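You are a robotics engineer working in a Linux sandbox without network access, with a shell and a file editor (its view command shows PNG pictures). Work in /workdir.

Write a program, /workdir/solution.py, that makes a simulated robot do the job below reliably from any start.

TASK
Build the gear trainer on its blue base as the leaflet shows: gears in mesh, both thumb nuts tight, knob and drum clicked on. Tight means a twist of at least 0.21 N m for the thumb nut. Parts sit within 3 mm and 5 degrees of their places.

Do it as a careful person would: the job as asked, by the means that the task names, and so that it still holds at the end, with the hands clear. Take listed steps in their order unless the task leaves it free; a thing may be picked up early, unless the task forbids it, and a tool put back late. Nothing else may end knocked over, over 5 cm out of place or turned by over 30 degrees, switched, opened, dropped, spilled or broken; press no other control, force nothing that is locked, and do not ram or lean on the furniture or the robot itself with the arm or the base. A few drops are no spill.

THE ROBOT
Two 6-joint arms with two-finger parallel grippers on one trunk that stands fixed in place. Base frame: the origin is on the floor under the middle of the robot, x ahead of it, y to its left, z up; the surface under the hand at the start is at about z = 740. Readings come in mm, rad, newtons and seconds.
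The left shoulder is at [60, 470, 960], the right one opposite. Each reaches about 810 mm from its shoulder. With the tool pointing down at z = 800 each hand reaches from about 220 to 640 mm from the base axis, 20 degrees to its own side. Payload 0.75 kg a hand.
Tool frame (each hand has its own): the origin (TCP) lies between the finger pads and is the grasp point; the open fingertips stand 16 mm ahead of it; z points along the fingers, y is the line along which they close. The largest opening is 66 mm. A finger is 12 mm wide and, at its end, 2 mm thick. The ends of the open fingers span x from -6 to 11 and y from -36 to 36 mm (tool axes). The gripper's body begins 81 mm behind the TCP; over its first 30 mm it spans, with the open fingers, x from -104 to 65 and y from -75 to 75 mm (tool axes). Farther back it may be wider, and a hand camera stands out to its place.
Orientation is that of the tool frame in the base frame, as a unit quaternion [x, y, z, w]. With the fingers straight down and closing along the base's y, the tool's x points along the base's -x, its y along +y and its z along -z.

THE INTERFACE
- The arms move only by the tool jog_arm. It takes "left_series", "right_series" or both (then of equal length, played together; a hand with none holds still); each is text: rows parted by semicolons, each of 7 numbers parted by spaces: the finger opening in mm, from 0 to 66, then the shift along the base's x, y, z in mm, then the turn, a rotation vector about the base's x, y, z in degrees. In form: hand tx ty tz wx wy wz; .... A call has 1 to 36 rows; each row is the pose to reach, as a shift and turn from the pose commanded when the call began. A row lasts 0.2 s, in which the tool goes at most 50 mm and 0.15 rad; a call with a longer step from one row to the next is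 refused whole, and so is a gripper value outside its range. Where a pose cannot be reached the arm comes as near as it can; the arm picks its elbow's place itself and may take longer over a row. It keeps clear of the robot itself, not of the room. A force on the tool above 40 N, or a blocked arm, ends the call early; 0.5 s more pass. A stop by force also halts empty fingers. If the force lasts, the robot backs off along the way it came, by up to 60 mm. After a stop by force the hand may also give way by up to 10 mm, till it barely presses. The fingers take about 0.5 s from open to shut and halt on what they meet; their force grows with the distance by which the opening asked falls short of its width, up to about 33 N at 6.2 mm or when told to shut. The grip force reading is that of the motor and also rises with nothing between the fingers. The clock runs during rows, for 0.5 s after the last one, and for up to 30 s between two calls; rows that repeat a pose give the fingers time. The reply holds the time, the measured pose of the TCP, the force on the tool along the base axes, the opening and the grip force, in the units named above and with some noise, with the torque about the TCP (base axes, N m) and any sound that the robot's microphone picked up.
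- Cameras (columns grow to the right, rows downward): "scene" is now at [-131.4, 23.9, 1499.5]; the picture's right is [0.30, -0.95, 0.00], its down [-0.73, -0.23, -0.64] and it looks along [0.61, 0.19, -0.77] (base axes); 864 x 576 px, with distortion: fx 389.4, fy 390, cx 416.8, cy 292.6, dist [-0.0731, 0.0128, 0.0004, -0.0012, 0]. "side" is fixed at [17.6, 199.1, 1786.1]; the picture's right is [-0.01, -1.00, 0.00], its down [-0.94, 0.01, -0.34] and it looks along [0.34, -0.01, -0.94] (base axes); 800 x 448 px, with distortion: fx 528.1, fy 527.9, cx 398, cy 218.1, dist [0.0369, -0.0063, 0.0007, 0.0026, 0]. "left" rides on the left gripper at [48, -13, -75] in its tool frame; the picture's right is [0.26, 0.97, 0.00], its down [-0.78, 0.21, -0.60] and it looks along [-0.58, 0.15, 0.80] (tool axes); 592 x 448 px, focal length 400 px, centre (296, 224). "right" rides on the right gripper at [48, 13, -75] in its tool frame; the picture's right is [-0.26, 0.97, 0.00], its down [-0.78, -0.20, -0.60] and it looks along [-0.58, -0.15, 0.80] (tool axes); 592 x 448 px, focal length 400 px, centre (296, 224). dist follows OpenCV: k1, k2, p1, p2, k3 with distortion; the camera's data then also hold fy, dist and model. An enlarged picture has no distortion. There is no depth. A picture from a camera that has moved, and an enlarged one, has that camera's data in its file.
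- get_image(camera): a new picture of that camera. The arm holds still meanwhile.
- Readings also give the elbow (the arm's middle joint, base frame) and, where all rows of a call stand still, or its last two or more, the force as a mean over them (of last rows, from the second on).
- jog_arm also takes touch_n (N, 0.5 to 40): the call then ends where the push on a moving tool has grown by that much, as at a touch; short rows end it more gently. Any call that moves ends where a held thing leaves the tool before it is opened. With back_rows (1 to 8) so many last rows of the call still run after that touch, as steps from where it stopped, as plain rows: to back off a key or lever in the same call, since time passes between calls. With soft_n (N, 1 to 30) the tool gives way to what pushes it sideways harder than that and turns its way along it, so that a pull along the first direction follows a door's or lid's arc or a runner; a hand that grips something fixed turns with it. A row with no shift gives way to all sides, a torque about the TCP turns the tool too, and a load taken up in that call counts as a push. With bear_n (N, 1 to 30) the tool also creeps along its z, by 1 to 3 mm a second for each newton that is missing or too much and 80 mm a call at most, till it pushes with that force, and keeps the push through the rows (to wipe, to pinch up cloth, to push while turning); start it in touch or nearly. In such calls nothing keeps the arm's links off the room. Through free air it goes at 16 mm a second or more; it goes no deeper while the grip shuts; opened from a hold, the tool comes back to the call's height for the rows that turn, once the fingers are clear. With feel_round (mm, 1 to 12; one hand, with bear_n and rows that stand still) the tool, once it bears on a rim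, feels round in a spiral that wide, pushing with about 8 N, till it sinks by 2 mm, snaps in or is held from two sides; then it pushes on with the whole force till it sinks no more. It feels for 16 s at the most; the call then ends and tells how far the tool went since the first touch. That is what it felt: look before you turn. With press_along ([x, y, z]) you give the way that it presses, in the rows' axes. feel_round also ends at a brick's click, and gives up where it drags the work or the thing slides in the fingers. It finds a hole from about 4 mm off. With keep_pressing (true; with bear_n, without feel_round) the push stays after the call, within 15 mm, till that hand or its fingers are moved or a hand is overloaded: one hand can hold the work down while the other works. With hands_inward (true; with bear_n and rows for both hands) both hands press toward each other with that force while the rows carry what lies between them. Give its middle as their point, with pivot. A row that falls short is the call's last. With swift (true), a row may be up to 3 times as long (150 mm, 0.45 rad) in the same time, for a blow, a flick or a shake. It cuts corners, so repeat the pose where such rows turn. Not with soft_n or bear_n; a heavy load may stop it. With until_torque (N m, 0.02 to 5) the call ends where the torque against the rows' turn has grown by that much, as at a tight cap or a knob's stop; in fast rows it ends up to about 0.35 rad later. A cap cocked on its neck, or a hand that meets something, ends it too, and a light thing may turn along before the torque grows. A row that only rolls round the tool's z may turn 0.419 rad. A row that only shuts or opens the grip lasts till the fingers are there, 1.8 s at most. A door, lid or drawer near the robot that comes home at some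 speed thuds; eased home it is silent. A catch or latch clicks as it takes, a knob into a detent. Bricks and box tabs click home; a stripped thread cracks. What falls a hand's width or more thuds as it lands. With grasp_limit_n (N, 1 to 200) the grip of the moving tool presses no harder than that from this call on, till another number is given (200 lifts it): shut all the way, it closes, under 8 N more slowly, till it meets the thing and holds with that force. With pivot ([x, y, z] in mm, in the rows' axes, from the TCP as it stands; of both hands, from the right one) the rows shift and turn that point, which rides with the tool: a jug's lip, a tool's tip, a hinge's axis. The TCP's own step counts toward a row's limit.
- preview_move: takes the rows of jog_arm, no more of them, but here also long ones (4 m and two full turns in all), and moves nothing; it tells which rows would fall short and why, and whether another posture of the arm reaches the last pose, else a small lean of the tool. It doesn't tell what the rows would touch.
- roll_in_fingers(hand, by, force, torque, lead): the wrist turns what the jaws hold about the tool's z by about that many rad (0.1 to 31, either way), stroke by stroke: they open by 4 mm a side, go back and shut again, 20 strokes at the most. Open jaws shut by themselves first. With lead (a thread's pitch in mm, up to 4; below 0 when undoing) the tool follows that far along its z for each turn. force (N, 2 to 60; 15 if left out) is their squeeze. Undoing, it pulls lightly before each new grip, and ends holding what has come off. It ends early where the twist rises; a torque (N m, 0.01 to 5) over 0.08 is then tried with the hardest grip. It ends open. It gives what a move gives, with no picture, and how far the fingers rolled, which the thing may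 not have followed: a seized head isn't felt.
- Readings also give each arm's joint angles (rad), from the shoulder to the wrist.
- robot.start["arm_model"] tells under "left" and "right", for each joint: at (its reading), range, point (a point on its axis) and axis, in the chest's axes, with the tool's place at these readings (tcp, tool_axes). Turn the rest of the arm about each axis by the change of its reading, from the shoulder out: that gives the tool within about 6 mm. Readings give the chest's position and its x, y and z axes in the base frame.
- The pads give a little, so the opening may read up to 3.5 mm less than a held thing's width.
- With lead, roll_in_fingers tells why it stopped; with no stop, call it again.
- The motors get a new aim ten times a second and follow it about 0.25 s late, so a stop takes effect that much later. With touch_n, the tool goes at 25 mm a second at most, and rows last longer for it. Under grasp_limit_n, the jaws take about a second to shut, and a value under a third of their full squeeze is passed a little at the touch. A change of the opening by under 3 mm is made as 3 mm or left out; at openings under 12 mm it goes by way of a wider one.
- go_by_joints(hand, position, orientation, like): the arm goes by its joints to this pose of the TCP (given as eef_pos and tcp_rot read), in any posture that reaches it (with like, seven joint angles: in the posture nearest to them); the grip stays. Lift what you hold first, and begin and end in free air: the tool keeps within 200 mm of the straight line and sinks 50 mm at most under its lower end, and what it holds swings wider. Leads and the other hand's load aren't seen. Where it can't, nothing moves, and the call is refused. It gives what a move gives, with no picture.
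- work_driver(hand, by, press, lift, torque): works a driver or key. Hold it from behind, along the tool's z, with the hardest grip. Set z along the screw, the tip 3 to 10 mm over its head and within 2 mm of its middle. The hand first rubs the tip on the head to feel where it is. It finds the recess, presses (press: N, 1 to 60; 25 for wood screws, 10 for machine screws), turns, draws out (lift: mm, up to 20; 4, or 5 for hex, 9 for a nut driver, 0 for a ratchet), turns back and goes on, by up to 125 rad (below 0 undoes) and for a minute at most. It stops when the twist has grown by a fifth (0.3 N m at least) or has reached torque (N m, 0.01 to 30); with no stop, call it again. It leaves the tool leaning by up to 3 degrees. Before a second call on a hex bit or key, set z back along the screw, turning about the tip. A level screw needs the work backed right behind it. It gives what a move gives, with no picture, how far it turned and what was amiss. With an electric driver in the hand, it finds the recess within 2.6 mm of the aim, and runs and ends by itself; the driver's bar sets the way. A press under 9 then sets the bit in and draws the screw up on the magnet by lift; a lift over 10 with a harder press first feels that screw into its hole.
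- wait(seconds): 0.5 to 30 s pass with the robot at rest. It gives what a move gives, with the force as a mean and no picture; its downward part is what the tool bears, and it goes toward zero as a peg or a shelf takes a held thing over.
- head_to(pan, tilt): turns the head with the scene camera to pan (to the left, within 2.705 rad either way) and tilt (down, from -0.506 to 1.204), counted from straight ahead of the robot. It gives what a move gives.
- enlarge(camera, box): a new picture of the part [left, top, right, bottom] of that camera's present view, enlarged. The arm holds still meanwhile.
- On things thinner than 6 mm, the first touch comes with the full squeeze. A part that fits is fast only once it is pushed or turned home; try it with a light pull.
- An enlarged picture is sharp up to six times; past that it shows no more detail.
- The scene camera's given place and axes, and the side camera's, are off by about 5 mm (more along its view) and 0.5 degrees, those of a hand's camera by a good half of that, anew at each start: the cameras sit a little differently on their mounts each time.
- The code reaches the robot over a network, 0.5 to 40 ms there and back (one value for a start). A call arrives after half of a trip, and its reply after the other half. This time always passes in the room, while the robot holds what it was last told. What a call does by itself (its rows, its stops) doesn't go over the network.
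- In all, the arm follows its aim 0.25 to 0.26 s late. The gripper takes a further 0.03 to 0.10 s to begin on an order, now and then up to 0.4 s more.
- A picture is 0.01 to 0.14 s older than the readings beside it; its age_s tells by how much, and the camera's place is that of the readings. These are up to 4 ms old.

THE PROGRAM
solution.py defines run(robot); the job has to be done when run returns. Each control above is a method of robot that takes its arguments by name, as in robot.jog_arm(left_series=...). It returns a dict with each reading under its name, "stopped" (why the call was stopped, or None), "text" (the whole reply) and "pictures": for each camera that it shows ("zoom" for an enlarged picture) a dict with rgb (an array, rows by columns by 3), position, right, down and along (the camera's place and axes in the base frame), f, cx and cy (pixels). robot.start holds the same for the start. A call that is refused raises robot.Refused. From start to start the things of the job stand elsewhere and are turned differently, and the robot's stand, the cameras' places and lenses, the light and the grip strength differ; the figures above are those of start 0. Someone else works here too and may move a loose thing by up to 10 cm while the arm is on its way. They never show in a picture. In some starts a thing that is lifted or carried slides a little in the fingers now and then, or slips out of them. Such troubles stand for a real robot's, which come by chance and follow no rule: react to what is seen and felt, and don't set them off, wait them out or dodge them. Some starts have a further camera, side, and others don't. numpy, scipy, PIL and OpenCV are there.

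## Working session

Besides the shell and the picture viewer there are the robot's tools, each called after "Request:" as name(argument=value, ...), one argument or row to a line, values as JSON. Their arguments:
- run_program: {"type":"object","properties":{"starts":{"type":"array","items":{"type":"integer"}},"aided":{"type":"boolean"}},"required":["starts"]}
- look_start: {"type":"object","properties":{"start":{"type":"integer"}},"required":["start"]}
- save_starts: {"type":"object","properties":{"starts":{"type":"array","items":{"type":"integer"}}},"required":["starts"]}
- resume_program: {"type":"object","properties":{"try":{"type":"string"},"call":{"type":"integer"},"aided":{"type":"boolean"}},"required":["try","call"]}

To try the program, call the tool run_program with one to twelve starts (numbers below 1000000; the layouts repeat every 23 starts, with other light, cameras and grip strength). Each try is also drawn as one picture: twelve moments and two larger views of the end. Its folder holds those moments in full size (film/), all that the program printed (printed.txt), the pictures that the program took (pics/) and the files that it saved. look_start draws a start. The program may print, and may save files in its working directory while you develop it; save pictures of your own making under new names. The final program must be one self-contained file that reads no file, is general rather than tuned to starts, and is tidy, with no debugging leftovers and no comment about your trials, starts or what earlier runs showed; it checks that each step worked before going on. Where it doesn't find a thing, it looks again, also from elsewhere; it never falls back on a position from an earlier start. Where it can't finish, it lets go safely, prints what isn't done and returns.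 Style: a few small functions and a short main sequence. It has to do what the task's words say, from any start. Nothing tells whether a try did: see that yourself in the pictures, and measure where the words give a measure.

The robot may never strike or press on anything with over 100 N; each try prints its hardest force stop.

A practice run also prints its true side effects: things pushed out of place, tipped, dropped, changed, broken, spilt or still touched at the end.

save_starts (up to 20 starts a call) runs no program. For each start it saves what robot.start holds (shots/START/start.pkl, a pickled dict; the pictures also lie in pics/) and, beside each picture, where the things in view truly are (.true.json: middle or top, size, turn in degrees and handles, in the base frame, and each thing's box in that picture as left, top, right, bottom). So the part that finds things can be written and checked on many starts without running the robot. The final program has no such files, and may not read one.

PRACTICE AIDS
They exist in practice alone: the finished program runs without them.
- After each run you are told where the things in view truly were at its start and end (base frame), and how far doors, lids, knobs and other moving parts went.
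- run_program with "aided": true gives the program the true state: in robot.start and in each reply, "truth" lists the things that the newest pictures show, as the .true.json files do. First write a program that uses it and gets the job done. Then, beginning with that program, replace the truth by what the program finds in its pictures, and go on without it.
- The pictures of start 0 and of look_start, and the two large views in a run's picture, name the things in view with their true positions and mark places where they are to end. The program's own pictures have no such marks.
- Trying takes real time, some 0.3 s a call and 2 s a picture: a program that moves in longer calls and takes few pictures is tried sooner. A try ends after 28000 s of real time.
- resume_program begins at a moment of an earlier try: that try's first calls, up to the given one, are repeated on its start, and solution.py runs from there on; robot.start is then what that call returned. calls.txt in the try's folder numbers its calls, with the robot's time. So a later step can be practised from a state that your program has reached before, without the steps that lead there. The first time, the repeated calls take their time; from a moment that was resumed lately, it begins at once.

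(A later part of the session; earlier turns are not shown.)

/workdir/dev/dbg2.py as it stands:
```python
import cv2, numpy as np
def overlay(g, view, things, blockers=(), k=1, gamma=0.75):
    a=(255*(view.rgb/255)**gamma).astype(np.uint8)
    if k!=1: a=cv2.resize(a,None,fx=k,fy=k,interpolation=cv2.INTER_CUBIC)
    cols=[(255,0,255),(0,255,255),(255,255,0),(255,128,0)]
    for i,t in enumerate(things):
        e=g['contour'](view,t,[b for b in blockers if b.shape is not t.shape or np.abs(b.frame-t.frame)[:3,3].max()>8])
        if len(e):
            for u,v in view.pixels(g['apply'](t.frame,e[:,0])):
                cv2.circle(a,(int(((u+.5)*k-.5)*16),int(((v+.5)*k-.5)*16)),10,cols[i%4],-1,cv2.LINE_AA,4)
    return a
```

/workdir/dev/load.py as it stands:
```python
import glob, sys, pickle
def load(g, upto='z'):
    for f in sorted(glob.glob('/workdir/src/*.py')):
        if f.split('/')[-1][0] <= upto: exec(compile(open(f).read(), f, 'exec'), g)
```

```bash
cd /workdir && cat src/e_arm.py src/f_plan.py
```

```text
# ---------------------------------------------------------------- an arm

UPPER_ARM, FOREARM, HAND, KINK = 305.85, 300.0, 199.75, 0.19595
DOWN = pose(np.diag([-1.0, 1.0, -1.0]))
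WIDE = 66.0
TIP = np.array([3.4, 0, 16.2])                                  # the middle of the fingertips, in the tool frame
STIFFNESS = np.array([43, 265, 227, 10.4, 37, 10.4]) * 1000     # of the joints, in N mm to the radian
FIXED = spread([0.05, 0.05, 0.05, 0.02, 0.02, 0.02])
WANDER = spread([0.5, 0.5, 0.5, 0.15, 0.15, 0.15])              # what joint offsets don't explain of the tool's pose


def shoulder(hand):
    return np.array([60.0, -470.0 * SIDE[hand], 960.0])


def forward(hand, joints, about=None):
    """The tool's pose at the joint angles, and the shift and turn that each joint gives to a point."""
    roll, frame, points, axes = SIDE[hand] * Z, pose(place=shoulder(hand)), [], []
    links = zip((roll, Y, Y, roll, Y, roll), joints + (0, KINK, -KINK, 0, 0, 0), (0, UPPER_ARM, FOREARM, 0, 0, HAND))
    for axis, turned, length in links:
        points.append(frame[:3, 3])
        axes.append(frame[:3, :3] @ axis)
        frame = frame @ pose(turn(axis * turned)) @ shift(0, 0, length)
    about = frame[:3, 3] if about is None else about
    return frame, np.c_[np.cross(axes, about - np.array(points)), axes].T


def inverse(hand, tools):
    """The joint angles for tool poses. The elbow comes out nearly straight where they are out of reach."""
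    x, y, z = (tools[..., :3, 3] - HAND * tools[..., :3, 2] - shoulder(hand)).T
    cos = np.clip((x * x + y * y + z * z - UPPER_ARM ** 2 - FOREARM ** 2) / (2 * UPPER_ARM * FOREARM), -1, 0.995)
    swing, bend = np.arctan2(y, x), np.arccos(cos)
    dip = np.arctan2(np.hypot(x, y), z) - np.arctan2(FOREARM * np.sin(bend), UPPER_ARM + FOREARM * cos)
    forearm = Rotation.from_euler("ZY", np.stack([swing, dip + bend], -1)).as_matrix()
    wrist = (forearm.swapaxes(-1, -2) @ tools[..., :3, :3]).T
    joints = [swing, dip - KINK, bend + KINK, np.arctan2(wrist[2, 1], wrist[2, 0]),
              np.arccos(np.clip(wrist[2, 2], -1, 1)), np.arctan2(wrist[1, 2], -wrist[0, 2])]
    return np.stack(joints, -1) * np.array([SIDE[hand], 1, 1, SIDE[hand], 1, SIDE[hand]])


def dead_band(joints):
    """How far each joint's aim has to lead it to overcome its friction."""
    radius = UPPER_ARM * np.sin(joints[1] + KINK) + FOREARM * np.sin(joints[1] + joints[2])
    return np.array([2.2, 0.0325 * radius, 9, 3.2, 4.5, 2.5]) / 1000


def finger_sections(gap):
    """The cross sections of both fingers at the tip, the knuckle and the root."""
    sections = [(-1.6, 8.4, 0, 1.85, 16.2), (-18.2, 18.2, 4.5, 23.1, -32.5), (-25, 25, 5, 25, -62)]
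    finger = np.array([[(x0, y0, z), (x1, y0, z), (x1, y1, z), (x0, y1, z)] for x0, x1, y0, y1, z in sections])
    return [(finger + gap / 2 * Y) * (1, side, 1) for side in (-1, 1)]


def fingers_shape(gap):
    shape = Shape("fingers")
    for tip, knuckle, root in finger_sections(gap):
        inward = -np.sign(tip[2, 1]) * Y
        shape.line(tip[0], knuckle[0], inward, inward, 1.5).line(tip[0], tip[1], inward, inward, 0.8)
        shape.line(tip[2], knuckle[2], X, X, 1.5).line(tip[1], tip[2], X, X, 0.5).solid(np.r_[tip, knuckle, root])
    return shape


def between(start, end, shares):
    step = step_between(start, end, start[:3, 3])
    return [nudged(start, step * share, start[:3, 3]) for share in shares]


def eased(count):
    return np.sin(np.arange(1, count + 1) / count * np.pi / 2) ** 2


class Arm:
    """Moves one arm in the bench's frame. Its camera keeps a Kalman estimate of the readings' errors."""

    def __init__(self, robot, hand):
        self.robot, self.hand, side = robot, hand, SIDE[hand]
        self.errors = np.zeros(15)          # joint offsets, shift of the bench, and what is left at the tool
        self.doubt = block_diag(np.diag(rad([0.8, 0.8, 0.8, 2.5, 2.5, 2.5]) ** 2), 144 * np.eye(3), WANDER)
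        axes = [[-0.256 * side, -0.776, -0.576], [0.967, -0.206 * side, -0.153 * side], [0, -0.596, 0.803]]
        self.mount = pose(Rotation.from_matrix(axes).as_matrix(), (48, 13 * side, -74.5))
        self.calibrated = False
        self.opening, self.load = WIDE, None            # a held thing's frame is given in the tool frame
        self.lag, self.heading = np.zeros(6), np.zeros(6)
        self.joints = None
        self.read(robot.start)
        self.aim = shift(*self.tool[:3, 3]) @ DOWN

    def read(self, reply):
        self.reply = reply
        place, quaternion = self.reading("eef_pos"), self.reading("tcp_rot")
        joints = inverse(self.hand, pose(Rotation.from_quat(quaternion).as_matrix(), place))
        kept = 1.0 if self.joints is None else np.exp(-norm(joints - self.joints) / 0.25)
        fading = np.r_[np.ones(9), np.full(6, min(kept, 0.97))]
        self.joints, self.errors = joints, self.errors * fading
        self.doubt = self.doubt * np.outer(fading, fading)
        self.doubt[9:, 9:] += (1 - fading[-1] ** 2) * WANDER

    def reading(self, name):
        return np.array(self.reply[f"{self.hand}_{name}"])

    @property
    def tool(self):
        tool = shift(*self.errors[6:9]) @ forward(self.hand, self.joints + self.errors[:6])[0]
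        return nudged(tool, self.errors[9:], tool[:3, 3])

    @property
    def held(self):
        return replace(self.load, frame=self.tool @ self.load.frame)

    def joints_for(self, tools):
        tools = np.array(tools)
        tools[..., :3, :3] = turn(-self.errors[12:]) @ tools[..., :3, :3]
        tools[..., :3, 3] -= self.errors[6:9] + self.errors[9:12]
        return inverse(self.hand, tools) - self.errors[:6]

    def jog(self, aims, **options):
        """Plays commanded poses as rows. Tells whether they ran to their end."""
        for first in range(0, len(aims), 24):
            batch = aims[first:first + 24]
            steps = [step_between(self.aim, aim, self.aim[:3, 3]) for aim in batch]
            rows = "; ".join(" ".join(f"{v:.3f}" for v in (self.opening, *s[:3], *np.degrees(s[3:]))) for s in steps)
            self.aim = batch[-1]
            self.read(self.robot.jog_arm(**{f"{self.hand}_series": rows}, **options))
            if self.reply["stopped"]:
                self.reckon_aim()
                return False
        return True

    def reckon_aim(self):
        """After the robot has moved the aim by itself, takes it to be where the arm now stands."""
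        self.heading = np.zeros(6)
        self.aim = forward(self.hand, self.joints + self.lag)[0]

    def follow(self, tools, force=None, **options):
        """Runs through poses, with each joint's aim ahead by its dead band. Without a force, the way is free."""
        aims, last = [self.aim], self.joints
        before = self.joints  #dev
        for joints in self.joints_for(tools):
            moves = abs(joints - last) > 0.0006
            self.heading, last = np.where(moves, np.sign(joints - last), self.heading), np.where(moves, joints, last)
            lead = self.lag + dead_band(joints) * self.heading
            if force is not None:
                lead = lead + force @ forward(self.hand, joints)[1][:3] / STIFFNESS
            aim = forward(self.hand, joints + lead)[0]
            step = step_between(aims[-1], aim, aims[-1][:3, 3])
            count = int(max(norm(step[:3]) / 48, norm(step[3:]) / 0.14)) + 1
            aims += between(aims[-1], aim, np.arange(1, count + 1) / count)
        done = self.jog(aims[1:] + aims[-1:], **options)
        note("move", self.hand, "free" if force is None else force, "miss", step_between(tools[-1], self.tool, tools[-1][:3, 3]) * (1, 1, 1, 57.3, 57.3, 57.3), "q", (joints - self.joints) * 1000, "hd", self.heading.astype(int), "F", self.reading("contact_force"), "gap", self.reading("finger_gap"), self.reply["stopped"] or "", level=2)  #dev
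        record(self.hand, before, joints, joints + lead, self.joints, self.heading, force is None, self.reading('contact_force'), self.reading('ft_torque'), self.load and self.load.shape.name, len(aims))  #dev
        if done and force is None:
            self.lag = self.lag + 0.8 * np.clip(joints - self.joints, -0.03, 0.03)
        return done

    def move(self, target, pace=20.0, force=None, **options):
        """Goes straight to a pose, by pace mm to a row."""
        step = step_between(self.tool, target, self.tool[:3, 3])
        count = int(max(norm(step[:3]) / pace, norm(step[3:]) / 0.07)) + 2
        return self.follow(between(self.tool, target, eased(count)), force, **options)

    def set_fingers(self, opening, **options):
        self.opening = min(opening, WIDE)
        self.jog([self.aim] * 3, **options)
        return float(self.reading("finger_gap"))

    def view(self):
        picture = self.robot.get_image(camera=self.hand)["pictures"][self.hand]
        return View(picture, self.tool @ self.mount)

    def blockers(self):
        fingers = Thing(fingers_shape(float(self.reading("finger_gap"))), self.tool)
        return [fingers, self.held] if self.load else [fingers]

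    def find_mount(self, views):
        """Finds how the camera sits on the hand, by the outline of the open fingers."""
        fingers = Thing(fingers_shape(float(self.reading("finger_gap"))), np.eye(4))
        fingers.shape.solids = []
        for view in views:
            view.frame = self.mount
        rough = best(slide(view, fingers, 6) for view in views)
        match = fit(views, rough.thing, spread([4, 4, 4, 0.3, 0.3, 0.3]), prior=fingers, reaches=(8, 5, 3, 2, 1.2))
        note("mount", self.hand, match.score, match.thing.frame[:3, 3])  #dev
        self.mount = inv(match.thing.frame) @ self.mount

    def slopes(self, point):
        """How a point that rides with the tool shifts and turns with each of the errors."""
        lever = np.eye(6)
        lever[:3, 3:] = np.cross(np.eye(3), point - self.tool[:3, 3]).T
        joints = forward(self.hand, self.joints + self.errors[:6], point - self.errors[6:9])[1]
        return np.c_[joints, np.eye(6, 3), lever]

    def sight(self, view, thing, doubt, others, span=0.0, least=0.35):
        """Finds a thing in this hand's view and corrects the tool's pose by it. Gives the thing as seen, or None."""
        tool, slopes = self.tool, self.slopes(thing.heart)
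        view.frame = tool @ self.mount
        expected = slopes @ self.doubt @ slopes.T + doubt
        blockers = self.blockers() + [other for other in others if other is not thing]
        rolls = np.arange(-6, 7, 2) if np.trace(expected[3:, 3:] - doubt[3:, 3:]) > rad(2) ** 2 else [0]
        guesses = [replace(thing, frame=nudged(thing.frame, np.r_[0, 0, 0, view.frame[:3, 2] * rad(roll)], thing.heart))
                   for roll in rolls]
        span = max(span, 2.5 * np.sqrt(np.trace(expected[:3, :3])))
        rough = best(slide(view, guess, span, blockers) for guess in guesses)
        match = fit([view], rough.thing, expected, blockers, thing, (10, 6, 4, 2, 1.5, 1.2)[0 if span > 8 else 2:])
        note("sight", self.hand, thing.shape.name, "span", span, "rough", rough.score, "score", match.score, "off", step_between(thing.frame, match.thing.frame, thing.heart) * (1, 1, 1, 57.3, 57.3, 57.3), picture=(view, [match.thing], blockers))  #dev
        if match.score < least:
            return None
        gain = self.doubt @ slopes.T @ inv(expected)
        self.errors = self.errors + gain @ step_between(match.thing.frame, thing.frame, thing.heart)
        self.doubt = self.doubt - gain @ (expected - match.doubt) @ gain.T
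        view.frame = self.tool @ self.mount
        return replace(thing, frame=self.tool @ inv(tool) @ match.thing.frame)

    def sight_load(self, view, others, doubt):
        """Finds how the held thing sits in the fingers. Tells whether it was seen."""
        held, blockers = self.held, self.blockers()[:1] + others
        rough = slide(view, held, 2.5 * np.sqrt(np.trace(doubt[:3, :3])), blockers)
        match = best(fit([view], guess, doubt, blockers, held, (8, 5, 3, 2, 1.5, 1.2)) for guess in (held, rough.thing))
        note("load", self.hand, held.shape.name, "score", match.score, "off (tool)", np.kron(np.eye(2), self.tool[:3, :3].T) @ step_between(held.frame, match.thing.frame, held.heart) * (1, 1, 1, 57.3, 57.3, 57.3), picture=(view, [match.thing], blockers))  #dev
        if match.score > 0.3:
            self.load = replace(held, frame=inv(self.tool) @ match.thing.frame)
        return match.score > 0.3


# ---------------------------------------------------------------- planning

def surface(corners, gap):
    """Points all over a four-sided patch."""
    a, b, c, d = np.asarray(corners, float)
    u, v = (np.linspace(0, 1, int(length / gap) + 2) for length in (max(norm(b - a), norm(c - d)), norm(d - a)))
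    u, v = (grid.reshape(-1, 1) for grid in np.meshgrid(u, v))
    return (a * (1 - u) + b * u) * (1 - v) + (d * (1 - u) + c * u) * v


@cache
def hand_points(gap):
    """Points on the fingertips, and points on the rest of the hand."""
    tips, rest = [], []
    for tip, knuckle, root in finger_sections(gap):
        middle = (tip + knuckle) / 2
        for points, one, other, pitch in ((tips, tip, middle, 4), (rest, middle, knuckle, 10), (rest, knuckle, root, 12)):
            points += [surface([one[k - 1], one[k], other[k], other[k - 1]], pitch) for k in range(4)]
    for low, high in (((-38, -75, -125), (38, 75, -81)), ((31, -30, -92), (65, 30, -58)),
                      ((-104, -25, -150), (-38, 25, -90)), ((-35, -35, -230), (35, 35, -125))):
        grid = np.stack(np.meshgrid(*map(np.linspace, low, high, np.subtract(high, low) // 16 + 2)), -1).reshape(-1, 3)
        rest.append(grid[((grid == low) | (grid == high)).any(1)])
    return [np.unique(np.concatenate(points).round(1), axis=0).astype(np.float32) for points in (tips, rest)]


class Relief:
    """The heights of all that stands on the bench, widened a little and widened much."""
    CORNER, SIZE = np.array([50, -850]), np.array([950, 1700])

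    def __init__(self, things):
        heights = np.full(self.SIZE, TABLE, np.float32)
        heights[:140] = 835                 # the robot's own deck
        for thing in things:
            cells = self.cells(apply(thing.frame, thing.shape.corners))
            patch = tuple(slice(low, high + 1) for low, high in zip(cells.min(0), cells.max(0)))
            points = np.dstack([*np.mgrid[patch] + self.CORNER[:, None, None], heights[patch]])
            heights[patch] = np.maximum(heights[patch], top_at([thing], points))
        self.maps = [cv2.dilate(heights, disc(width)) for width in (7, 17)]

    def cells(self, points):
        return np.clip((points[..., :2] - self.CORNER + 0.5).astype(np.int32), 0, self.SIZE - 1)

    def over(self, frames, points, wide=True):
        """For each frame, by how much the points that ride with it are above everything."""
        result = []
        for batch in np.array_split(np.float32(frames), len(frames) // 1000 + 1):
            placed = points @ batch[:, :3, :3].swapaxes(1, 2) + batch[:, None, :3, 3]
            cells = self.cells(placed)
            result.append((placed[..., 2] - self.maps[wide][cells[..., 0], cells[..., 1]]).min(1))
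        return np.concatenate(result)

    def room(self, tools, gap):
        tips, rest = hand_points(round(gap))
        return np.minimum(self.over(tools, tips, False), self.over(tools, rest) - 3)


def strain(arm, tools):
    """How awkward each pose is for the arm, or infinity where it can't work in it."""
    _, q2, q3, q4, q5, q6 = arm.joints_for(tools).T
    bend, lean = q3 - KINK, np.arccos(np.clip(-tools[:, 2, 2], -1, 1))
    able = (bend > 0.2) & (q3 < 3) & (q2 > -1.7) & (q2 < 1.15) & (abs(q4) < 2) & (q5 > 0.25) & (q5 < 2.1) & (abs(q6) < 2.85)
    cost = (30 * ramp(bend, 0.4, 0.2) + 2 * ramp(bend, 0.9, 0.4) ** 2 + (lean / 0.6) ** 2 + 0.3 * q4 ** 2 + 0.1 * q6 ** 2
            + 3 * ramp(q5, 0.6, 0.25) + 2 * ramp(abs(q6), 2.4, 2.85) + 2 * ramp(-tools[:, 2, 0], 0.25, 0.8))
    return np.where(able & (lean < 1.2), cost, np.inf)


def rate(arm, tools, relief, gap):
    """The cost of working at each pose with the fingers that far open."""
    cost = np.where(abs(tools[:, 2, 1]) < 0.2, strain(arm, tools), np.inf)
    able = np.isfinite(cost)
    room = relief.room(tools[able], gap)
    cost[able] += np.where(room > 0.3, 0, np.inf)
    return cost


@dataclass(eq=False)
class Grip:
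    tool: np.ndarray        # in the part's frame
    width: float
    cost: float


@cache
def grips(shape):
    """The ways to pinch a part, but for turns about its axis."""
    result = []
    pitches = range(-180, 180, 10) if shape is not BRIDGE else range(-50, 51, 10)
    for (y, z, reach, width), pitch, roll in product(shape.holds, pitches, (0, -7, 7) if shape is BRIDGE else [0]):
        sin, cos = np.sin(rad(pitch)), np.cos(rad(pitch))
        aside, deeper = 3.5 * np.clip(2.3 * sin * cos, -1, 1), 4 * sin ** 4
        lower = (reach - (5 - abs(aside)) * abs(sin) - deeper * abs(cos) - 0.2 * abs(roll)) * np.clip(2.5 * cos, -1, 1)
        tool = (shift(0, y, z - lower) @ spin(Z, 90) @ spin(X, roll) @ spin(Y, pitch) @ DOWN
                @ shift(*aside * X + deeper * Z - TIP))
        result.append(Grip(tool, width, (y / 20) ** 2 + abs(roll) / 2))
    return result


def alike(shape, frame, step=10):
    """The frames that differ from a part's by a turn that doesn't matter to the fingers."""
    if shape is not BRIDGE and abs(frame[2, 2]) < 0.98:
        frame, step = frame @ spin(Z, np.degrees(np.arctan2(-frame[2, 0], frame[2, 1]))), 180
    return np.array([frame @ spin(Z, degrees) for degrees in range(0, 360, 180 if shape is BRIDGE else step)])


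def rate_grips(arms, shape, frames, relief, slack, step=10):
    """For each frame of a part, and each arm and grip: the cost, and the best tool pose."""
    turned = [alike(shape, frame, step) for frame in frames]
    ends = np.cumsum([len(some) for some in turned])
    turned, costs, tools = np.concatenate(turned), [], []
    for arm, grip in product(arms, grips(shape)):
        cost = rate(arm, turned @ grip.tool, relief, min(grip.width + slack, WIDE)) + grip.cost / 2
        picks = [start + cost[start:end].argmin() for start, end in zip([0, *ends], ends)]
        costs.append(cost[picks])
        tools.append(turned[picks] @ grip.tool)
    return np.stack(costs, 1), np.stack(tools, 1)


def resting_places(bench, shape, relief):
    """Frames in which a part can be put down for a new grip, and how risky each is."""
    middle = bench.base.frame[1, 3]
    places = [np.array([x, y, TABLE]) for x in range(260, 600, 45) for y in np.arange(-360, 361, 45) + middle / 2]
    ways = [(tilt, heading) for tilt in shape.tilts
            for heading in (range(0, 180, 30) if shape is BRIDGE else range(0, 360, 45) if tilt % 180 else [0])]
    frames = np.array([shift(*place - TABLE * Z) @ start for start in
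                       [lying(shape, *way, TABLE * Z).frame for way in ways] for place in places])
    footprint = np.float32(np.r_[shape.corners, shape.spots[:, 0]])
    floors = [relief.over(frames, footprint) - Relief([]).over(frames, footprint)]
    frames = frames[floors[0] > -0.1]
    risks = np.where((frames[:, 2, 2] > 0.99) & (shape in GEARS), 6.0, 0.0)
    if shape in GEARS:
        holes = np.array([bench.rack.frame @ shift(x, y, 4.5) for x, y in RACK_HOLES])
        holes = holes[relief.over(holes, footprint[footprint[:, 2] > 17]) > 0]
        frames, risks = np.r_[frames, holes], np.r_[risks, np.zeros(len(holes))]
    return frames, risks


@dataclass
class Leg:
    """One pick, and where the part then goes."""
    arm: Arm
    grip: Grip
    tool: np.ndarray
    slack: float
    target: np.ndarray
    cost: float
    last: bool


def plan(arms, bench, thing, goal, allowed=lambda grip: True):
    """The first leg of the cheapest way to bring a part to its goal, with up to two changes of grip."""
    shape = thing.shape
    choices = list(product(arms, grips(shape)))
    with_it, without = Relief(bench.things), Relief([other for other in bench.things if other is not thing])
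    options = [(rate_grips(arms, shape, [thing.frame], with_it, slack), slack, extra) for slack, extra in ((18, 0), (9, 3))]
    picks = np.array([costs[0] + extra for (costs, _), _, extra in options])
    onward = 1.5 * rate_grips(arms, shape, [goal], without, 6)[0] + [0 if allowed(grip) else np.inf for _, grip in choices]
    targets = np.array([goal])
    if (picks.min(0) + onward).min() > 14:
        frames, risks = resting_places(bench, shape, without)
        stops = rate_grips(arms, shape, frames, without, 22, 30)[0]
        after = (stops + onward).min(1) + risks + 10
        after = np.minimum(after, (stops + (stops + after[:, None]).min(0)).min(1) + risks + 10)
        onward, targets = np.r_[onward, stops + after[:, None]], np.r_[targets, frames]
    total = picks.min(0) + onward
    target, choice = np.unravel_index(total.argmin(), total.shape)
    if not np.isfinite(total.min()):
        raise Failed(f"no hand can get at the {shape.name}")
    (_, tools), slack, _ = options[picks[:, choice].argmin()]
    return Leg(*choices[choice], tools[0, choice], slack, targets[target], total.min(), target == 0)
```

```bash
cd /workdir && cat src/g_skills.py exp/e1.py dev/hooks.py dev/build.py
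```

```text
# ---------------------------------------------------------------- handling parts

def raised(frame, height):
    return shift(0, 0, height) @ frame


def travel(arm, target, relief):
    """Goes up, across and down, high enough for the hand and what it holds."""
    start, goal = arm.joints, arm.joints_for(target)
    here = arm.tool
    shares = np.r_[0, eased(int(max(norm(target[:3, 3] - here[:3, 3]) / 25, abs(goal - start).max() / 0.08)) + 2)]
    across = np.array([forward(arm.hand, start + (goal - start) * share + arm.errors[:6])[0] for share in shares])
    across[:, :3, 3] = here[:3, 3] + np.outer(shares, target[:3, 3] - here[:3, 3])
    room = relief.room(across, arm.load.shape.holds[0][3] if arm.load else arm.opening)
    if arm.load:
        shape = arm.load.shape
        room = np.minimum(room, relief.over(across @ arm.load.frame, np.float32(np.r_[shape.corners, shape.spots[:, 0]])))
    across[:, 2, 3] = (across[:, 2, 3] + np.maximum(15 - room, 0)).max()
    up, down = (between(a, b, eased(int(abs(a[2, 3] - b[2, 3]) / 18) + 2))
                for a, b in ((here, across[0]), (across[-1], target)))
    if not arm.follow([*up, *across, *down]):
        raise Failed(f"the {arm.hand} arm was stopped on its way")


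def lookout(arm, tool, relief, distance):
    """A pose from which the hand's camera sees the place where the tool is to work."""
    back = tool @ shift(0, 0, -distance)
    return raised(back, max(15 - relief.room(back[None], arm.opening)[0], 0))


def calibrate(arm, bench):
    """Looks at the base from three sides, to find the errors of the arm's readings and of its camera's mount."""
    relief, heart = Relief(bench.things), bench.base.heart
    outward = np.degrees(np.arctan2(*(heart - shoulder(arm.hand))[1::-1]))
    views = []
    for k, roll in enumerate((0, 75, -75)):
        tools = np.array([shift(*heart) @ spin(Z, outward) @ spin(Y, -lean) @ spin(Z, roll) @ DOWN @ shift(25, 0, -far)
                          for lean, far in product(range(0, 61, 10), (150, 200, 250))])
        costs = strain(arm, tools) + norm(tools[:, :3, 3] - heart, axis=1) / 50 + 50 * (relief.room(tools, WIDE) < 30)
        travel(arm, tools[costs.argmin()], relief)
        view = arm.view()
        if k == 0:
            arm.find_mount([view])
        for _ in range(2):
            arm.sight(view, bench.base, FIXED, bench.things)
    note("calibrated", arm.hand, np.degrees(arm.errors[:6]), arm.errors[6:12], "sd", np.sqrt(np.diag(arm.doubt)) * np.r_[[57.3] * 6, [1] * 6, [57.3] * 3])  #dev
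    arm.calibrated = True


def turned_like(frame, other):
    """The frame turned about its own z to be as like the other as can be."""
    return pose(turn_between(other[:3, 2], frame[:3, 2]) @ other[:3, :3], frame[:3, 3])


def resting_doubt(thing, across):
    level = thing.tilt % 178 < 2
    return spread([across, across, 0.3, 0.2, 0.2, 5] if level else [across, across, 1.5, 4, 4, 6])


def home_in(arm, target, tolerance=0.5, tries=3):
    """Comes down to a pose, and corrects what the joints' friction leaves of a sideways miss."""
    for left in range(tries, 0, -1):
        arm.move(raised(target, left - 1), 6)
        if norm((arm.tool - target)[:2, 3]) < tolerance:
            return


def pick(bench, thing, leg):
    arm, tool, relief = leg.arm, leg.tool, Relief(bench.things)
    arm.opening = min(leg.grip.width + leg.slack, WIDE)
    for spot, across in ((lambda: lookout(arm, tool, relief, 90), 4), (lambda: raised(tool, 20), 1)):
        travel(arm, spot(), relief)
        seen = arm.sight(arm.view(), thing, resting_doubt(thing, across), bench.things, 5 * across)
        if seen is None:
            raise Failed(f"the {thing.shape.name} isn't where it was")
        tool = (seen.frame if thing.shape is BRIDGE else turned_like(seen.frame, thing.frame)) @ inv(thing.frame) @ tool
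        thing.frame = seen.frame
    arm.move(raised(tool, 6), 8)
    home_in(arm, tool, 0, 2)
    load = inv(arm.tool) @ thing.frame
    gap = arm.set_fingers(0)
    note("gripped", thing.shape.name, "gap", gap, "force", arm.reading("gripper_force"), "in tool", load[:3, 3], "planned", inv(leg.grip.tool)[:3, 3])  #dev
    if not -4.5 < gap - leg.grip.width < 2:
        raise Failed(f"the fingers missed the {thing.shape.name}")
    bench.things.remove(thing)
    arm.load = replace(thing, frame=shift(0, -load[1, 3] if thing.shape is not BRIDGE else 0, 0) @ load)


def load_doubt(arm):
    return spread([1.5, 0.3, 1.5, 1, 3, 3], arm.tool)


def bring(arm, frame, pace=6, force=None):
    return arm.move(frame @ inv(arm.load.frame), pace, force)


def insert(bench, arm, goal, depth):
    shape, relief = arm.load.shape, Relief(bench.things)
    goals = alike(shape, goal)
    goal = goals[rate(arm, goals @ inv(arm.load.frame), relief, shape.holds[0][3] + 6).argmin()]
    travel(arm, raised(goal, depth + 22) @ inv(arm.load.frame), relief)
    for height in (8, None):
        view = arm.view()
        arm.sight(view, bench.base, FIXED, bench.things)
        arm.sight_load(view, bench.things, load_doubt(arm))
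        goal = turned_like(goal, arm.held.frame) if shape is not BRIDGE else goal
        if height:
            bring(arm, raised(goal, depth + height))
    home_in(arm, raised(goal, depth + 2) @ inv(arm.load.frame))
    for height in (depth - 3.5, depth - 7, -3):
        bring(arm, raised(goal, height), 3, np.zeros(3))
        note("insert", "aim", height, "at", step_between(goal, arm.held.frame, goal[:3, 3]) * (1, 1, 1, 57.3, 57.3, 57.3), "F", arm.reading("contact_force"))  #dev
    view = arm.view()
    arm.sight(view, bench.base, FIXED, bench.things)
    arm.sight_load(view, bench.things, load_doubt(arm))
    note("seated?", step_between(goal, arm.held.frame, goal[:3, 3]) * (1, 1, 1, 57.3, 57.3, 57.3))  #dev
    return goal


def release(bench, arm, frame):
    thing = replace(arm.load, frame=frame)
    arm.move(arm.tool, force=np.zeros(3))
    arm.set_fingers(float(arm.reading("finger_gap")) + 9)
    arm.load = None
    bench.things.append(thing)
    arm.move(raised(arm.tool, 25), 8)
    return thing


def park(arm, relief):
    target = shift(300, -520 * SIDE[arm.hand], 1000) @ DOWN
    if norm(arm.tool[:3, 3] - target[:3, 3]) > 40: travel(arm, target, relief)

def use(arm, arms, bench):
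    for other in arms:
        if other is not arm: park(other, Relief(bench.things))
    if not arm.calibrated: calibrate(arm, bench)

def run(robot):
    arms = [Arm(robot, h) for h in HANDS]
    for arm in arms[::-1]: arm.move(shift(300, -520 * SIDE[arm.hand], 1000) @ DOWN, 28)
    bench = Bench(robot); bench.survey()
    for arm in arms[::-1]: use(arm, arms, bench)
    for shape, y, z, depth in [(BUSH, 0, 7, 9), (BUSH, 48, 7, 9), (BUSH, -48, 7, 9), (WHITE, 0, 8, 16), (RED, 48, 8, 16), (GREEN, -48, 8, 16), (PILLAR, 104, 16, 67.3), (PILLAR, -104, 16, 67.3), (BRIDGE, 0, 59, 34),
            (BUSH, 0, 60, 20), (BUSH, 48, 60, 33), (BUSH, -48, 60, 33), (NUT, 104, 69, 14.3), (NUT, -104, 69, 14.3), (KNOB, 48, 80, 13), (DRUM, -48, 80, 13)]:
        goal = bench.base.frame @ shift(0, y, z)
        allowed = (lambda g: g.tool[2,2]<-0.999) if shape is NUT else (lambda g: abs(g.tool[1,3])<50) if shape is BRIDGE else (lambda g:True)
        thing = min(bench.loose(shape), key=lambda t: norm(t.heart - goal[:3, 3]))
        while True:
            leg = plan(arms, bench, thing, goal, allowed); arm = leg.arm
            note('STEP', shape.name, y, thing.heart, arm.hand, leg.cost, leg.last, 'pitch', np.degrees(np.arcsin(leg.grip.tool[2, 0])))
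            use(arm, arms, bench)
            pick(bench, thing, leg)
            if leg.last: break
            thing = release(bench, arm, insert(bench, arm, leg.target, 4))
        if shape is NUT:
            goal = insert(bench, arm, raised(goal, 11), 3.3)
            arm.move(arm.tool, force=np.zeros(3))
            for k in range(5):
                r = robot.roll_in_fingers(hand=arm.hand, by=31, force=15, torque=0.35, lead=1.25); arm.read(r)
                note('rolled', arm.tool[:3, 3], r['stopped'], [k for k in r if not k.startswith(('left', 'right'))])
                view = arm.view(); load, arm.load = arm.load, None
                arm.sight(view, Thing(NUT, goal), spread([.5, .5, 5, 1, 1, 1]), bench.things); arm.load = load
                if r['stopped'] or 'tight' in r['text']: break
            arm.reckon_aim(); goal = raised(goal, -11)
        else:
            goal = insert(bench, arm, goal, depth)
        if shape in (KNOB, DRUM):
            for f in (10, 20, 28, 34):
                arm.move(arm.tool, force=-f * Z); note('push', f, step_between(goal, arm.held.frame, goal[:3, 3]) * (1, 1, 1, 57.3, 57.3, 57.3), arm.reading('contact_force'), arm.reply['stopped'])
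        thing = release(bench, arm, goal); thing.loose = False
        view = arm.view(); arm.sight(view, bench.base, FIXED, bench.things)
        arm.sight(view, thing, spread([2, 2, 3, 3, 3, 5]), bench.things)
    for arm in arms: park(arm, Relief(bench.things))
    bench.zoom(bench.base.heart, (70, 150, 110))
# appended to practice builds only
import sys, time, pickle, traceback
sys.path.insert(0, '/workdir/dev')
from dbg2 import overlay
np.set_printoptions(linewidth=400, suppress=True, precision=1)
_S = dict(n=0, t=0.0, pic=0, t0=time.time())
def note(*words, level=1, picture=None):
    tail = ''
    if picture is not None:
        _S['pic'] += 1
        view, things, blockers = picture
        cv2.imwrite(f"ov{_S['pic']:03d}.jpg", overlay(globals(), view, things, blockers)[..., ::-1], [1, 88]); tail = f" [ov{_S['pic']:03d}]"
    with open('log.txt', 'a') as f:
        f.write(f"{'  ' * (level - 1)}c{_S['n']} t{_S['t']:.0f} " + ' '.join(f'{w:.2f}' if isinstance(w, (float, np.floating)) or getattr(w, 'shape', 1) == () else str(w) for w in words) + tail + '\n')
def record(*row):
    with open('moves.pkl', 'ab') as f: pickle.dump(row, f)
class Counting:
    def __init__(self, robot):
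        self._robot, self.start, self.Refused = robot, robot.start, robot.Refused
    def __getattr__(self, name):
        def call(**kw):
            r = getattr(self._robot, name)(**kw)
            _S['n'] += 1; _S['t'] = r.get('time', _S['t'])
            for line in r.get('text', '').splitlines():
                if 'sound' in line.lower() or 'hear' in line.lower() or (name in ('roll_in_fingers',) or 'feel_round' in kw or 'bear_n' in kw) and not line.startswith(('left_', 'right_', 'chest', 'head', 'time')): note('TEXT', line[:300])
            return r
        return call
_run = run
def run(robot):
    try: _run(Counting(robot))
    except Exception: note('CRASH', traceback.format_exc()); print('CRASH')
    note('END real', time.time() - _S['t0'])
import sys, glob, re
# usage: build.py [final | experiment.py]
arg = sys.argv[1] if len(sys.argv) > 1 else None
s = ''.join(open(f).read() for f in sorted(glob.glob('/workdir/src/*.py')))
if arg == 'final':
    s = ''.join(l for l in s.splitlines(True) if not l.rstrip().endswith('#dev')).rstrip() + '\n'
else:
    s += (open(arg).read() if arg else '') + '\n' + open('/workdir/dev/hooks.py').read()
open('/workdir/solution.py', 'w').write(s); compile(s, 'solution.py', 'exec'); print(len(s.splitlines()), 'lines')
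```

```bash
cd /workdir; cat exp/e2.py dev/moves.py dev/planoff.py dev/offline.py; ls runs/014_start2 | head -30; grep -v "^  " runs/014_start2/log.txt | cut -c1-260 | tail -80
```

```text
def run(robot):
    arms = [Arm(robot, h) for h in HANDS]
    for arm in arms[::-1]: arm.move(shift(300, -520 * SIDE[arm.hand], 1000) @ DOWN, 28)
    arm = arms[0]; h = 'left'
    T = shift(560, 200, 860) @ spin(Z, -30) @ DOWN
    arm.move(raised(T, 30)); arm.move(T)
    q0 = arm.joints.copy(); j0 = np.delete(arm.reading('joint angles'), 2); a0 = inverse(h, arm.aim); p0 = arm.reading('eef_pos')
    def show(name): note(name, 'aim', ((inverse(h, arm.aim) - a0) * 1000)[[1, 2, 4]], 'ik', ((arm.joints - q0) * 1000)[[1, 2, 4]], 'enc', ((np.delete(arm.reading('joint angles'), 2) - j0) * 1000)[[1, 2, 4]], 'p', arm.reading('eef_pos') - p0, 'F', arm.reading('contact_force'))
    for k in range(6): arm.jog([arm.aim] * 2); show('null')
    for k in range(4): arm.read(robot.wait(seconds=1)); show('wait')
    for k in range(10): arm.jog([arm.aim @ spin(Z, 3 * (-1) ** k)] * 2); show('roll')
    for k in range(16): arm.jog([raised(arm.aim, -0.5)] * 2); show('down')
    for k in range(12): arm.jog([forward(h, inverse(h, arm.aim) + np.eye(6)[2] * 0.003)[0]] * 2); show('q3+')
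    for k in range(16): arm.jog([forward(h, inverse(h, arm.aim) - np.eye(6)[2] * 0.003)[0]] * 2); show('q3-')
import pickle,sys,glob,numpy as np
def loadmoves(d):
    R=[]
    with open(d+'/moves.pkl','rb') as f:
        while True:
            try: R.append(pickle.load(f))
            except EOFError: return R
import sys; sys.path.insert(0,'/workdir/dev')
from load import *; load(globals(),'f'); import time
np.set_printoptions(linewidth=200,suppress=True,precision=0)
def note(*a,**k): pass
class B: pass
SH={s.name:s for s in (*PARTS,BASE,RACK,LEAFLET)}
STEPS=[(BUSH,y,7) for y in (0,48,-48)]+[(WHITE,0,8),(RED,48,8),(GREEN,-48,8),(PILLAR,104,16),(PILLAR,-104,16),(BRIDGE,0,59)]+[(BUSH,y,60) for y in (0,48,-48)]+[(NUT,104,69),(NUT,-104,69),(KNOB,48,80),(DRUM,-48,80)]
for n in [int(a) for a in sys.argv[1:]] or range(12):
    b=B(); b.things=[Thing(SH[a],f,l) for a,f,l in pickle.load(open(f'/tmp/bench{n}.pkl','rb'))]; b.base,b.rack=b.things[:2]
    r=B(); r.start=pickle.load(open(f'/workdir/shots/{n}/start.pkl','rb')); arms=[Arm(r,h) for h in HANDS]
    import json
    u=[t for t in json.load(open(f'/workdir/shots/{n}/pics/000_scene.true.json'))['things'] if 'bridge' in t['name']]
    for a in arms: a.errors[6:8]=([t for t in b.things if t.shape is BRIDGE][0].frame[:2,3]-u[0]['centre'][:2]) if u else 0
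    t0=time.time(); out=[]
    for shape,y,z in STEPS:
        goal=b.base.frame@shift(0,y,z)
        t=min([t for t in b.things if t.loose and t.shape is shape],key=lambda t:norm(t.heart-goal[:3,3])); s=shape.name[:5]+':'
        allowed=(lambda g: g.tool[2,2]<-0.999) if shape is NUT else (lambda g: abs(g.tool[1,3])<50) if shape is BRIDGE else (lambda g:True)
        for k in range(5):
            try: leg=plan(arms,b,t,goal,allowed)
            except Failed as e: s+='FAIL'+str(t.heart)+str(round(t.tilt)); break
            s+=f"{leg.arm.hand[0]}{angle(leg.grip.tool[:3,2],-Z)*np.sign(leg.grip.tool[2,0]):.0f}"+(f"/y{leg.grip.tool[1,3]:.0f}r{np.degrees(leg.grip.tool[2,1]):.0f}" if shape is BRIDGE else '')+f"({leg.cost:.0f}{'n' if leg.slack<10 else ''})"; t.frame=leg.target
            if leg.last: break
            s+=f">{t.heart[:2]}t{t.tilt:.0f}>"
        t.frame=goal; t.loose=False; out+=[s] if 'FAIL' in s or '>' in s or leg.cost>7 else []
    print(n,b.base.frame[:2,3],arms[0].errors[6:8],f'{time.time()-t0:.0f}s',' '.join(out))
import sys; sys.path.insert(0,'/workdir/dev')
from load import *; load(globals(),sys.argv[1] if len(sys.argv)>1 and sys.argv[1].isalpha() else 'z'); import time, json
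from dbg2 import overlay; from mont import mont
np.set_printoptions(linewidth=200,suppress=True,precision=1)
class Replay:
    def __init__(s,n):
        s.start,s.log=pickle.load(open(f'/workdir/runs/012_start{n}/log.pkl','rb')); s.z=[l for l in s.log if l['name']=='enlarge']
    def get_image(s,camera): return [l for l in s.log if l['name']=='get_image'][0]['r']
    def enlarge(s,camera,box): return min(s.z,key=lambda l:np.abs(np.array(l['kw']['box'])-box).sum())['r']
def truth(n):
    th={}
    for c in ('scene','side','left','right'):
        try:
            for t in json.load(open(f'/workdir/shots/{n}/pics/000_{c}.true.json'))['things']: th[(t['name'],tuple(t['centre']))]=t
        except FileNotFoundError: pass
    return list(th.values())
def centre(t): c=t.shape.corners; return apply(t.frame,(c.min(0)+c.max(0))/2)
if __name__=='__main__':
    for n in [int(a) for a in sys.argv[2:]] or range(12):
        t0=time.time(); b=Bench(Replay(n)); t1=time.time(); b.survey(); t2=time.time(); T=truth(n); out=[]; E=[]
        for t in b.loose():
            c=[u for u in T if t.shape.name in u['name']]; u=min(c,key=lambda u:norm(centre(t)-u['centre'])) if c else dict(centre=centre(t),tilt=0); E.append((t,centre(t)-u['centre'],u['tilt']))
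        m=np.median([e[1] for e in E],0)
        print(n,f'{t1-t0:.1f}s {t2-t1:.1f}s found',len(E),'missing',[s.name for s in PARTS if b.missing(s)],'offset',m,'min score',round(min(t.score for t in b.loose()),2))
        for t,e,tl in E:
            if norm(e-m)>4 or abs(t.tilt-tl)>4 or t.score<.5: print('    ',t.shape.name,centre(t),e-m,round(t.tilt),tl,round(t.score,2))
        pickle.dump([(t.shape.name,t.frame,t.loose) for t in b.things],open(f'/tmp/bench{n}.pkl','wb'))
calls.txt
film
film.png
log.txt
moves.pkl
ov001.jpg
ov002.jpg
ov003.jpg
ov004.jpg
ov005.jpg
ov006.jpg
ov007.jpg
ov008.jpg
ov009.jpg
ov010.jpg
ov011.jpg
ov012.jpg
ov013.jpg
ov014.jpg
ov015.jpg
ov016.jpg
ov017.jpg
ov018.jpg
ov019.jpg
ov020.jpg
ov021.jpg
ov022.jpg
ov023.jpg
ov024.jpg
ov025.jpg
c324 t539 gripped bush gap 24.30 force 33.30 in tool [-0.7 -0.  27. ] planned [-3.  -0.  26.6]
c328 t551 sight left base span 2.57 rough 0.19 score 0.72 off [ 0.4  0.   0.1  0.  -0.1  0. ] [ov133]
c328 t551 load left bush score 0.60 off (tool) [-0.2 -0.1  0.5 -0.1  0.  -0.2] [ov134]
c330 t552 sight left base span 1.98 rough 0.20 score 0.69 off [ 0.1  0.1 -0.   0.  -0.  -0. ] [ov135]
c330 t552 load left bush score 0.61 off (tool) [-0.1 -0.   0.1 -0.  -0.1 -0.1] [ov136]
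c334 t557 insert aim 29.50 at [-0.5  1.  27.8  0.1  0.4  0.2] F [-0.4  0.   3.3]
c335 t558 insert aim 26 at [-0.6  1.2 23.1  0.2  0.5  0.2] F [-1.3  0.8  2.3]
c336 t561 insert aim -3 at [ 1.3 -0.5  1.2  0.3 -0.2  0.4] F [-4.1  4.  12.2]
c337 t561 sight left base span 2.14 rough 0.63 score 0.71 off [ 0.5 -0.  -0.   0.  -0.   0. ] [ov137]
c337 t561 load left bush score 0.63 off (tool) [-0.   0.  -0.   0.   0.   0.1] [ov138]
c337 t561 seated? [ 0.9 -0.5  1.3  0.4 -0.2  0.3]
c341 t566 sight left base span 2.01 rough 0.20 score 0.72 off [-0.2  0.1 -0.1  0.   0.  -0. ] [ov139]
c341 t566 sight left bush span 10.38 rough 0.67 score 0.70 off [ 0.2  0.   0.8 -0.2  0.  -0. ] [ov140]
c341 t566 STEP thumb nut 104 [ 472.3 -106.   746.6] right 10.05 0.00 pitch 0.00
c347 t588 sight right thumb nut span 20 rough 0.54 score 0.40 off [ 2.2 -1.4 -0.  -0.  -0.  -0. ] [ov141]
c349 t592 sight right thumb nut span 5 rough 0.30 score 0.37 off [-0.2 -0.  -0.  -0.  -0.   0. ] [ov142]
c353 t597 gripped thumb nut gap 26.70 force 32.30 in tool [ 5.2  0.  21.8] planned [ 3.4 -0.  20.2]
c355 t601 sight right base span 3.31 rough 0.72 score 0.62 off [ 0.1  0.4  0.5  0.1 -0.1  0. ] [ov143]
c355 t601 load right thumb nut score 0.39 off (tool) [-0.6  0.   0.6  0.   0.3 -0.1] [ov144]
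c357 t603 sight right base span 2.47 rough 0.67 score 0.50 off [-0.   0.2  0.   0.  -0.   0. ] [ov145]
c357 t603 load right thumb nut score 0.39 off (tool) [-0.1 -0.   0.4 -0.   0.6  0. ] [ov146]
c361 t608 insert aim 0.50 at [ 0.1 -0.8  0.1 -0.1  0.   0. ] F [0.9 2.4 4. ]
c362 t609 insert aim -3 at [ 1.3  1.6 -0.7  0.4 -0.5 -0.1] F [-2.7 -6.1  2.9]
c363 t610 insert aim -3 at [ 0.7  1.9 -0.8  0.4 -0.2  0. ] F [1.1 2.3 2.2]
c364 t610 sight right base span 2.78 rough 0.57 score 0.43 off [ 0.   0.1  0.2  0.  -0.   0. ] [ov147]
c364 t610 load right thumb nut score 0.42 off (tool) [-0.1 -0.   0.3 -0.1 -0.2  0. ] [ov148]
c364 t610 seated? [ 0.8  1.9 -1.2  0.7 -0.3  0. ]
c367 t616 STEP thumb nut 104 [305.  -16.8 746.6] left 0.00 1.00 pitch 0.00
c372 t634 sight left thumb nut span 20 rough 0.61 score 0.43 off [ 1.8  0.7 -0.   0.  -0.  -0. ] [ov149]
c374 t637 sight left thumb nut span 5 rough 0.47 score 0.40 off [-0.8  0.6 -0.1 -0.  -0.   0. ] [ov150]
c378 t642 gripped thumb nut gap 26.70 force 33.50 in tool [-1.6 -0.2 17.8] planned [ 3.4 -0.  20.2]
c380 t648 sight left base span 2.68 rough 0.28 score 0.83 off [-0.3 -0.2  0.5 -0.1  0.  -0. ] [ov151]
c380 t648 load left thumb nut score 0.46 off (tool) [ 0.1 -0.   1.1  0.   1.6  0. ] [ov152]
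c382 t649 sight left base span 2.11 rough 0.39 score 0.85 off [-0.  -0.2  0.2 -0.   0.  -0. ] [ov153]
c382 t649 load left thumb nut score 0.48 off (tool) [-0.5  0.   0.6  0.   2.1 -0. ] [ov154]
c386 t654 insert aim -0.20 at [ 0.3  0.  -0.1 -0.1 -0.1 -0. ] F [-0.2  0.   2.9]
c387 t656 insert aim -3.70 at [ 0.2  0.1 -3.4 -0.1 -0.1  0.1] F [ 4.5 -2.1  7.4]
c388 t657 insert aim -3 at [ 0.2  0.  -3.3  0.1 -0.1  0.1] F [-7.8  7.2 -0.2]
c389 t657 sight left base span 2.20 rough 0.36 score 0.84 off [-0.2  0.   0.2 -0.   0.   0. ] [ov155]
c389 t657 load left thumb nut score 0.50 off (tool) [-0.3  0.   0.6  0.   1.6 -0. ] [ov156]
c389 t657 seated? [ 0.4 -0.1 -4.   1.1  1.1  0.1]
c391 t720 TEXT fingers rolled: 6.126
c391 t720 TEXT strokes: 7
c391 t720 rolled [461.  160.5 832.3] None ['stopped', 'text', 'time', 'chest position', 'chest axes', 'head pan, tilt', 'fingers rolled', 'strokes', 'pictures']
c392 t720 sight left thumb nut span 12.82 rough 0.32 score 0.64 off [-0.6  0.2 -5.2 -0.  -0.1  0. ] [ov157]
c393 t768 TEXT fingers rolled: 2.81
c393 t768 TEXT strokes: 6
c393 t768 TEXT stopped: the arm has no room for the strokes
c393 t768 rolled [461.6 160.5 831.8] the arm has no room for the strokes ['stopped', 'text', 'time', 'chest position', 'chest axes', 'head pan, tilt', 'fingers rolled', 'strokes', 'pictures']
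c394 t768 sight left thumb nut span 12.82 rough 0.31 score 0.59 off [-0.2  0.1 -5.8 -0.  -0.2  0. ] [ov158]
c398 t773 sight left base span 2.48 rough 0.16 score 0.52 off [ 0.3  0.1 -0.1  0.  -0.  -0. ] [ov159]
c398 t773 sight left thumb nut span 10.41 rough 0.50 score 0.61 off [-2.7  0.   1.3  0.1 -0.3  0. ] [ov160]
c398 t773 STEP thumb nut -104 [ 307.7 -266.5  746.6] right 2.00 1.00 pitch 0.00
c404 t794 sight right thumb nut span 20 rough 0.60 score 0.41 off [ 2.5 -2.3  0.  -0.  -0.  -0. ] [ov161]
c406 t797 sight right thumb nut span 5.91 rough 0.39 score 0.37 off [-0.7  0.5 -0.2  0.   0.  -0.1] [ov162]
c410 t802 gripped thumb nut gap 26.70 force 33.50 in tool [ 3.4 -0.  20.4] planned [ 3.4 -0.  20.2]
c413 t810 sight right base span 3.09 rough 0.65 score 0.72 off [-0.1  0.   0.   0.   0.  -0. ] [ov163]
c413 t810 load right thumb nut score 0.37 off (tool) [ 0.2  0.1  1.   0.  -0.5 -0. ] [ov164]
c415 t811 sight right base span 2.36 rough 0.64 score 0.71 off [ 0.1 -0.   0.1  0.  -0.  -0. ] [ov165]
c415 t811 load right thumb nut score 0.37 off (tool) [-0.1 -0.   0.4 -0.1  0.1  0. ] [ov166]
c419 t816 insert aim -0.20 at [-0.4 -0.2 -1.4 -0.3  0.2  0.2] F [-6.2 -5.7  0.7]
c420 t818 insert aim -3.70 at [-0.6 -0.6 -1.2 -0.5  0.2  0.2] F [ 2.9  3.3 -5.5]
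c421 t819 insert aim -3 at [-0.7 -0.5 -1.  -0.3  0.   0. ] F [19.4 19.4 -2.3]
c422 t819 sight right base span 2.46 rough 0.55 score 0.58 off [-0.  0. -0.  0.  0. -0.] [ov167]
c422 t819 load right thumb nut score 0.43 off (tool) [-0.1 -0.   0.6 -0.   1.   0. ] [ov168]
c422 t819 seated? [-0.7 -0.5 -1.6  0.1  1.   0. ]
c424 t908 TEXT fingers rolled: 2.758
c424 t908 TEXT strokes: 6
c424 t908 TEXT stopped: the twist at the wrist rose to the torque asked for
c424 t908 rolled [457.5 -47.2 807.1] the twist at the wrist rose to the torque asked for ['stopped', 'text', 'time', 'chest position', 'chest axes', 'head pan, tilt', 'fingers rolled', 'strokes', 'pictures']
c425 t908 sight right thumb nut span 12.87 rough 0.30 score 0.59 off [ 0.2  0.1 -4.2 -0.1  0.1  0. ] [ov169]
c429 t913 sight right base span 2.70 rough 0.42 score 0.61 off [ 0.1 -0.2 -0.2 -0.  -0.  -0. ] [ov170]
c429 t913 sight right thumb nut span 10.39 rough 0.39 score 0.59 off [ 0.9  0.5  5.2  0.7 -0.4 -0. ] [ov171]
c429 t913 STEP knob 48 [ 305.7 -104.3  748.5] left 1.45 1.00 pitch -10.00
c434 t932 sight left knob span 20 rough 0.69 score 0.40 off [ 2.1 -1.7 -0.  -0.  -0.   0. ] [ov172]
c436 t935 sight left knob span 5 rough 0.63 score 0.35 off [-0.9  0.7 -0.4  0.   0.   0. ] [ov173]
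c436 t935 CRASH Traceback (most recent call last):
<run_path>.Failed: the knob isn't where it was

c436 t935 END real 809.99
```

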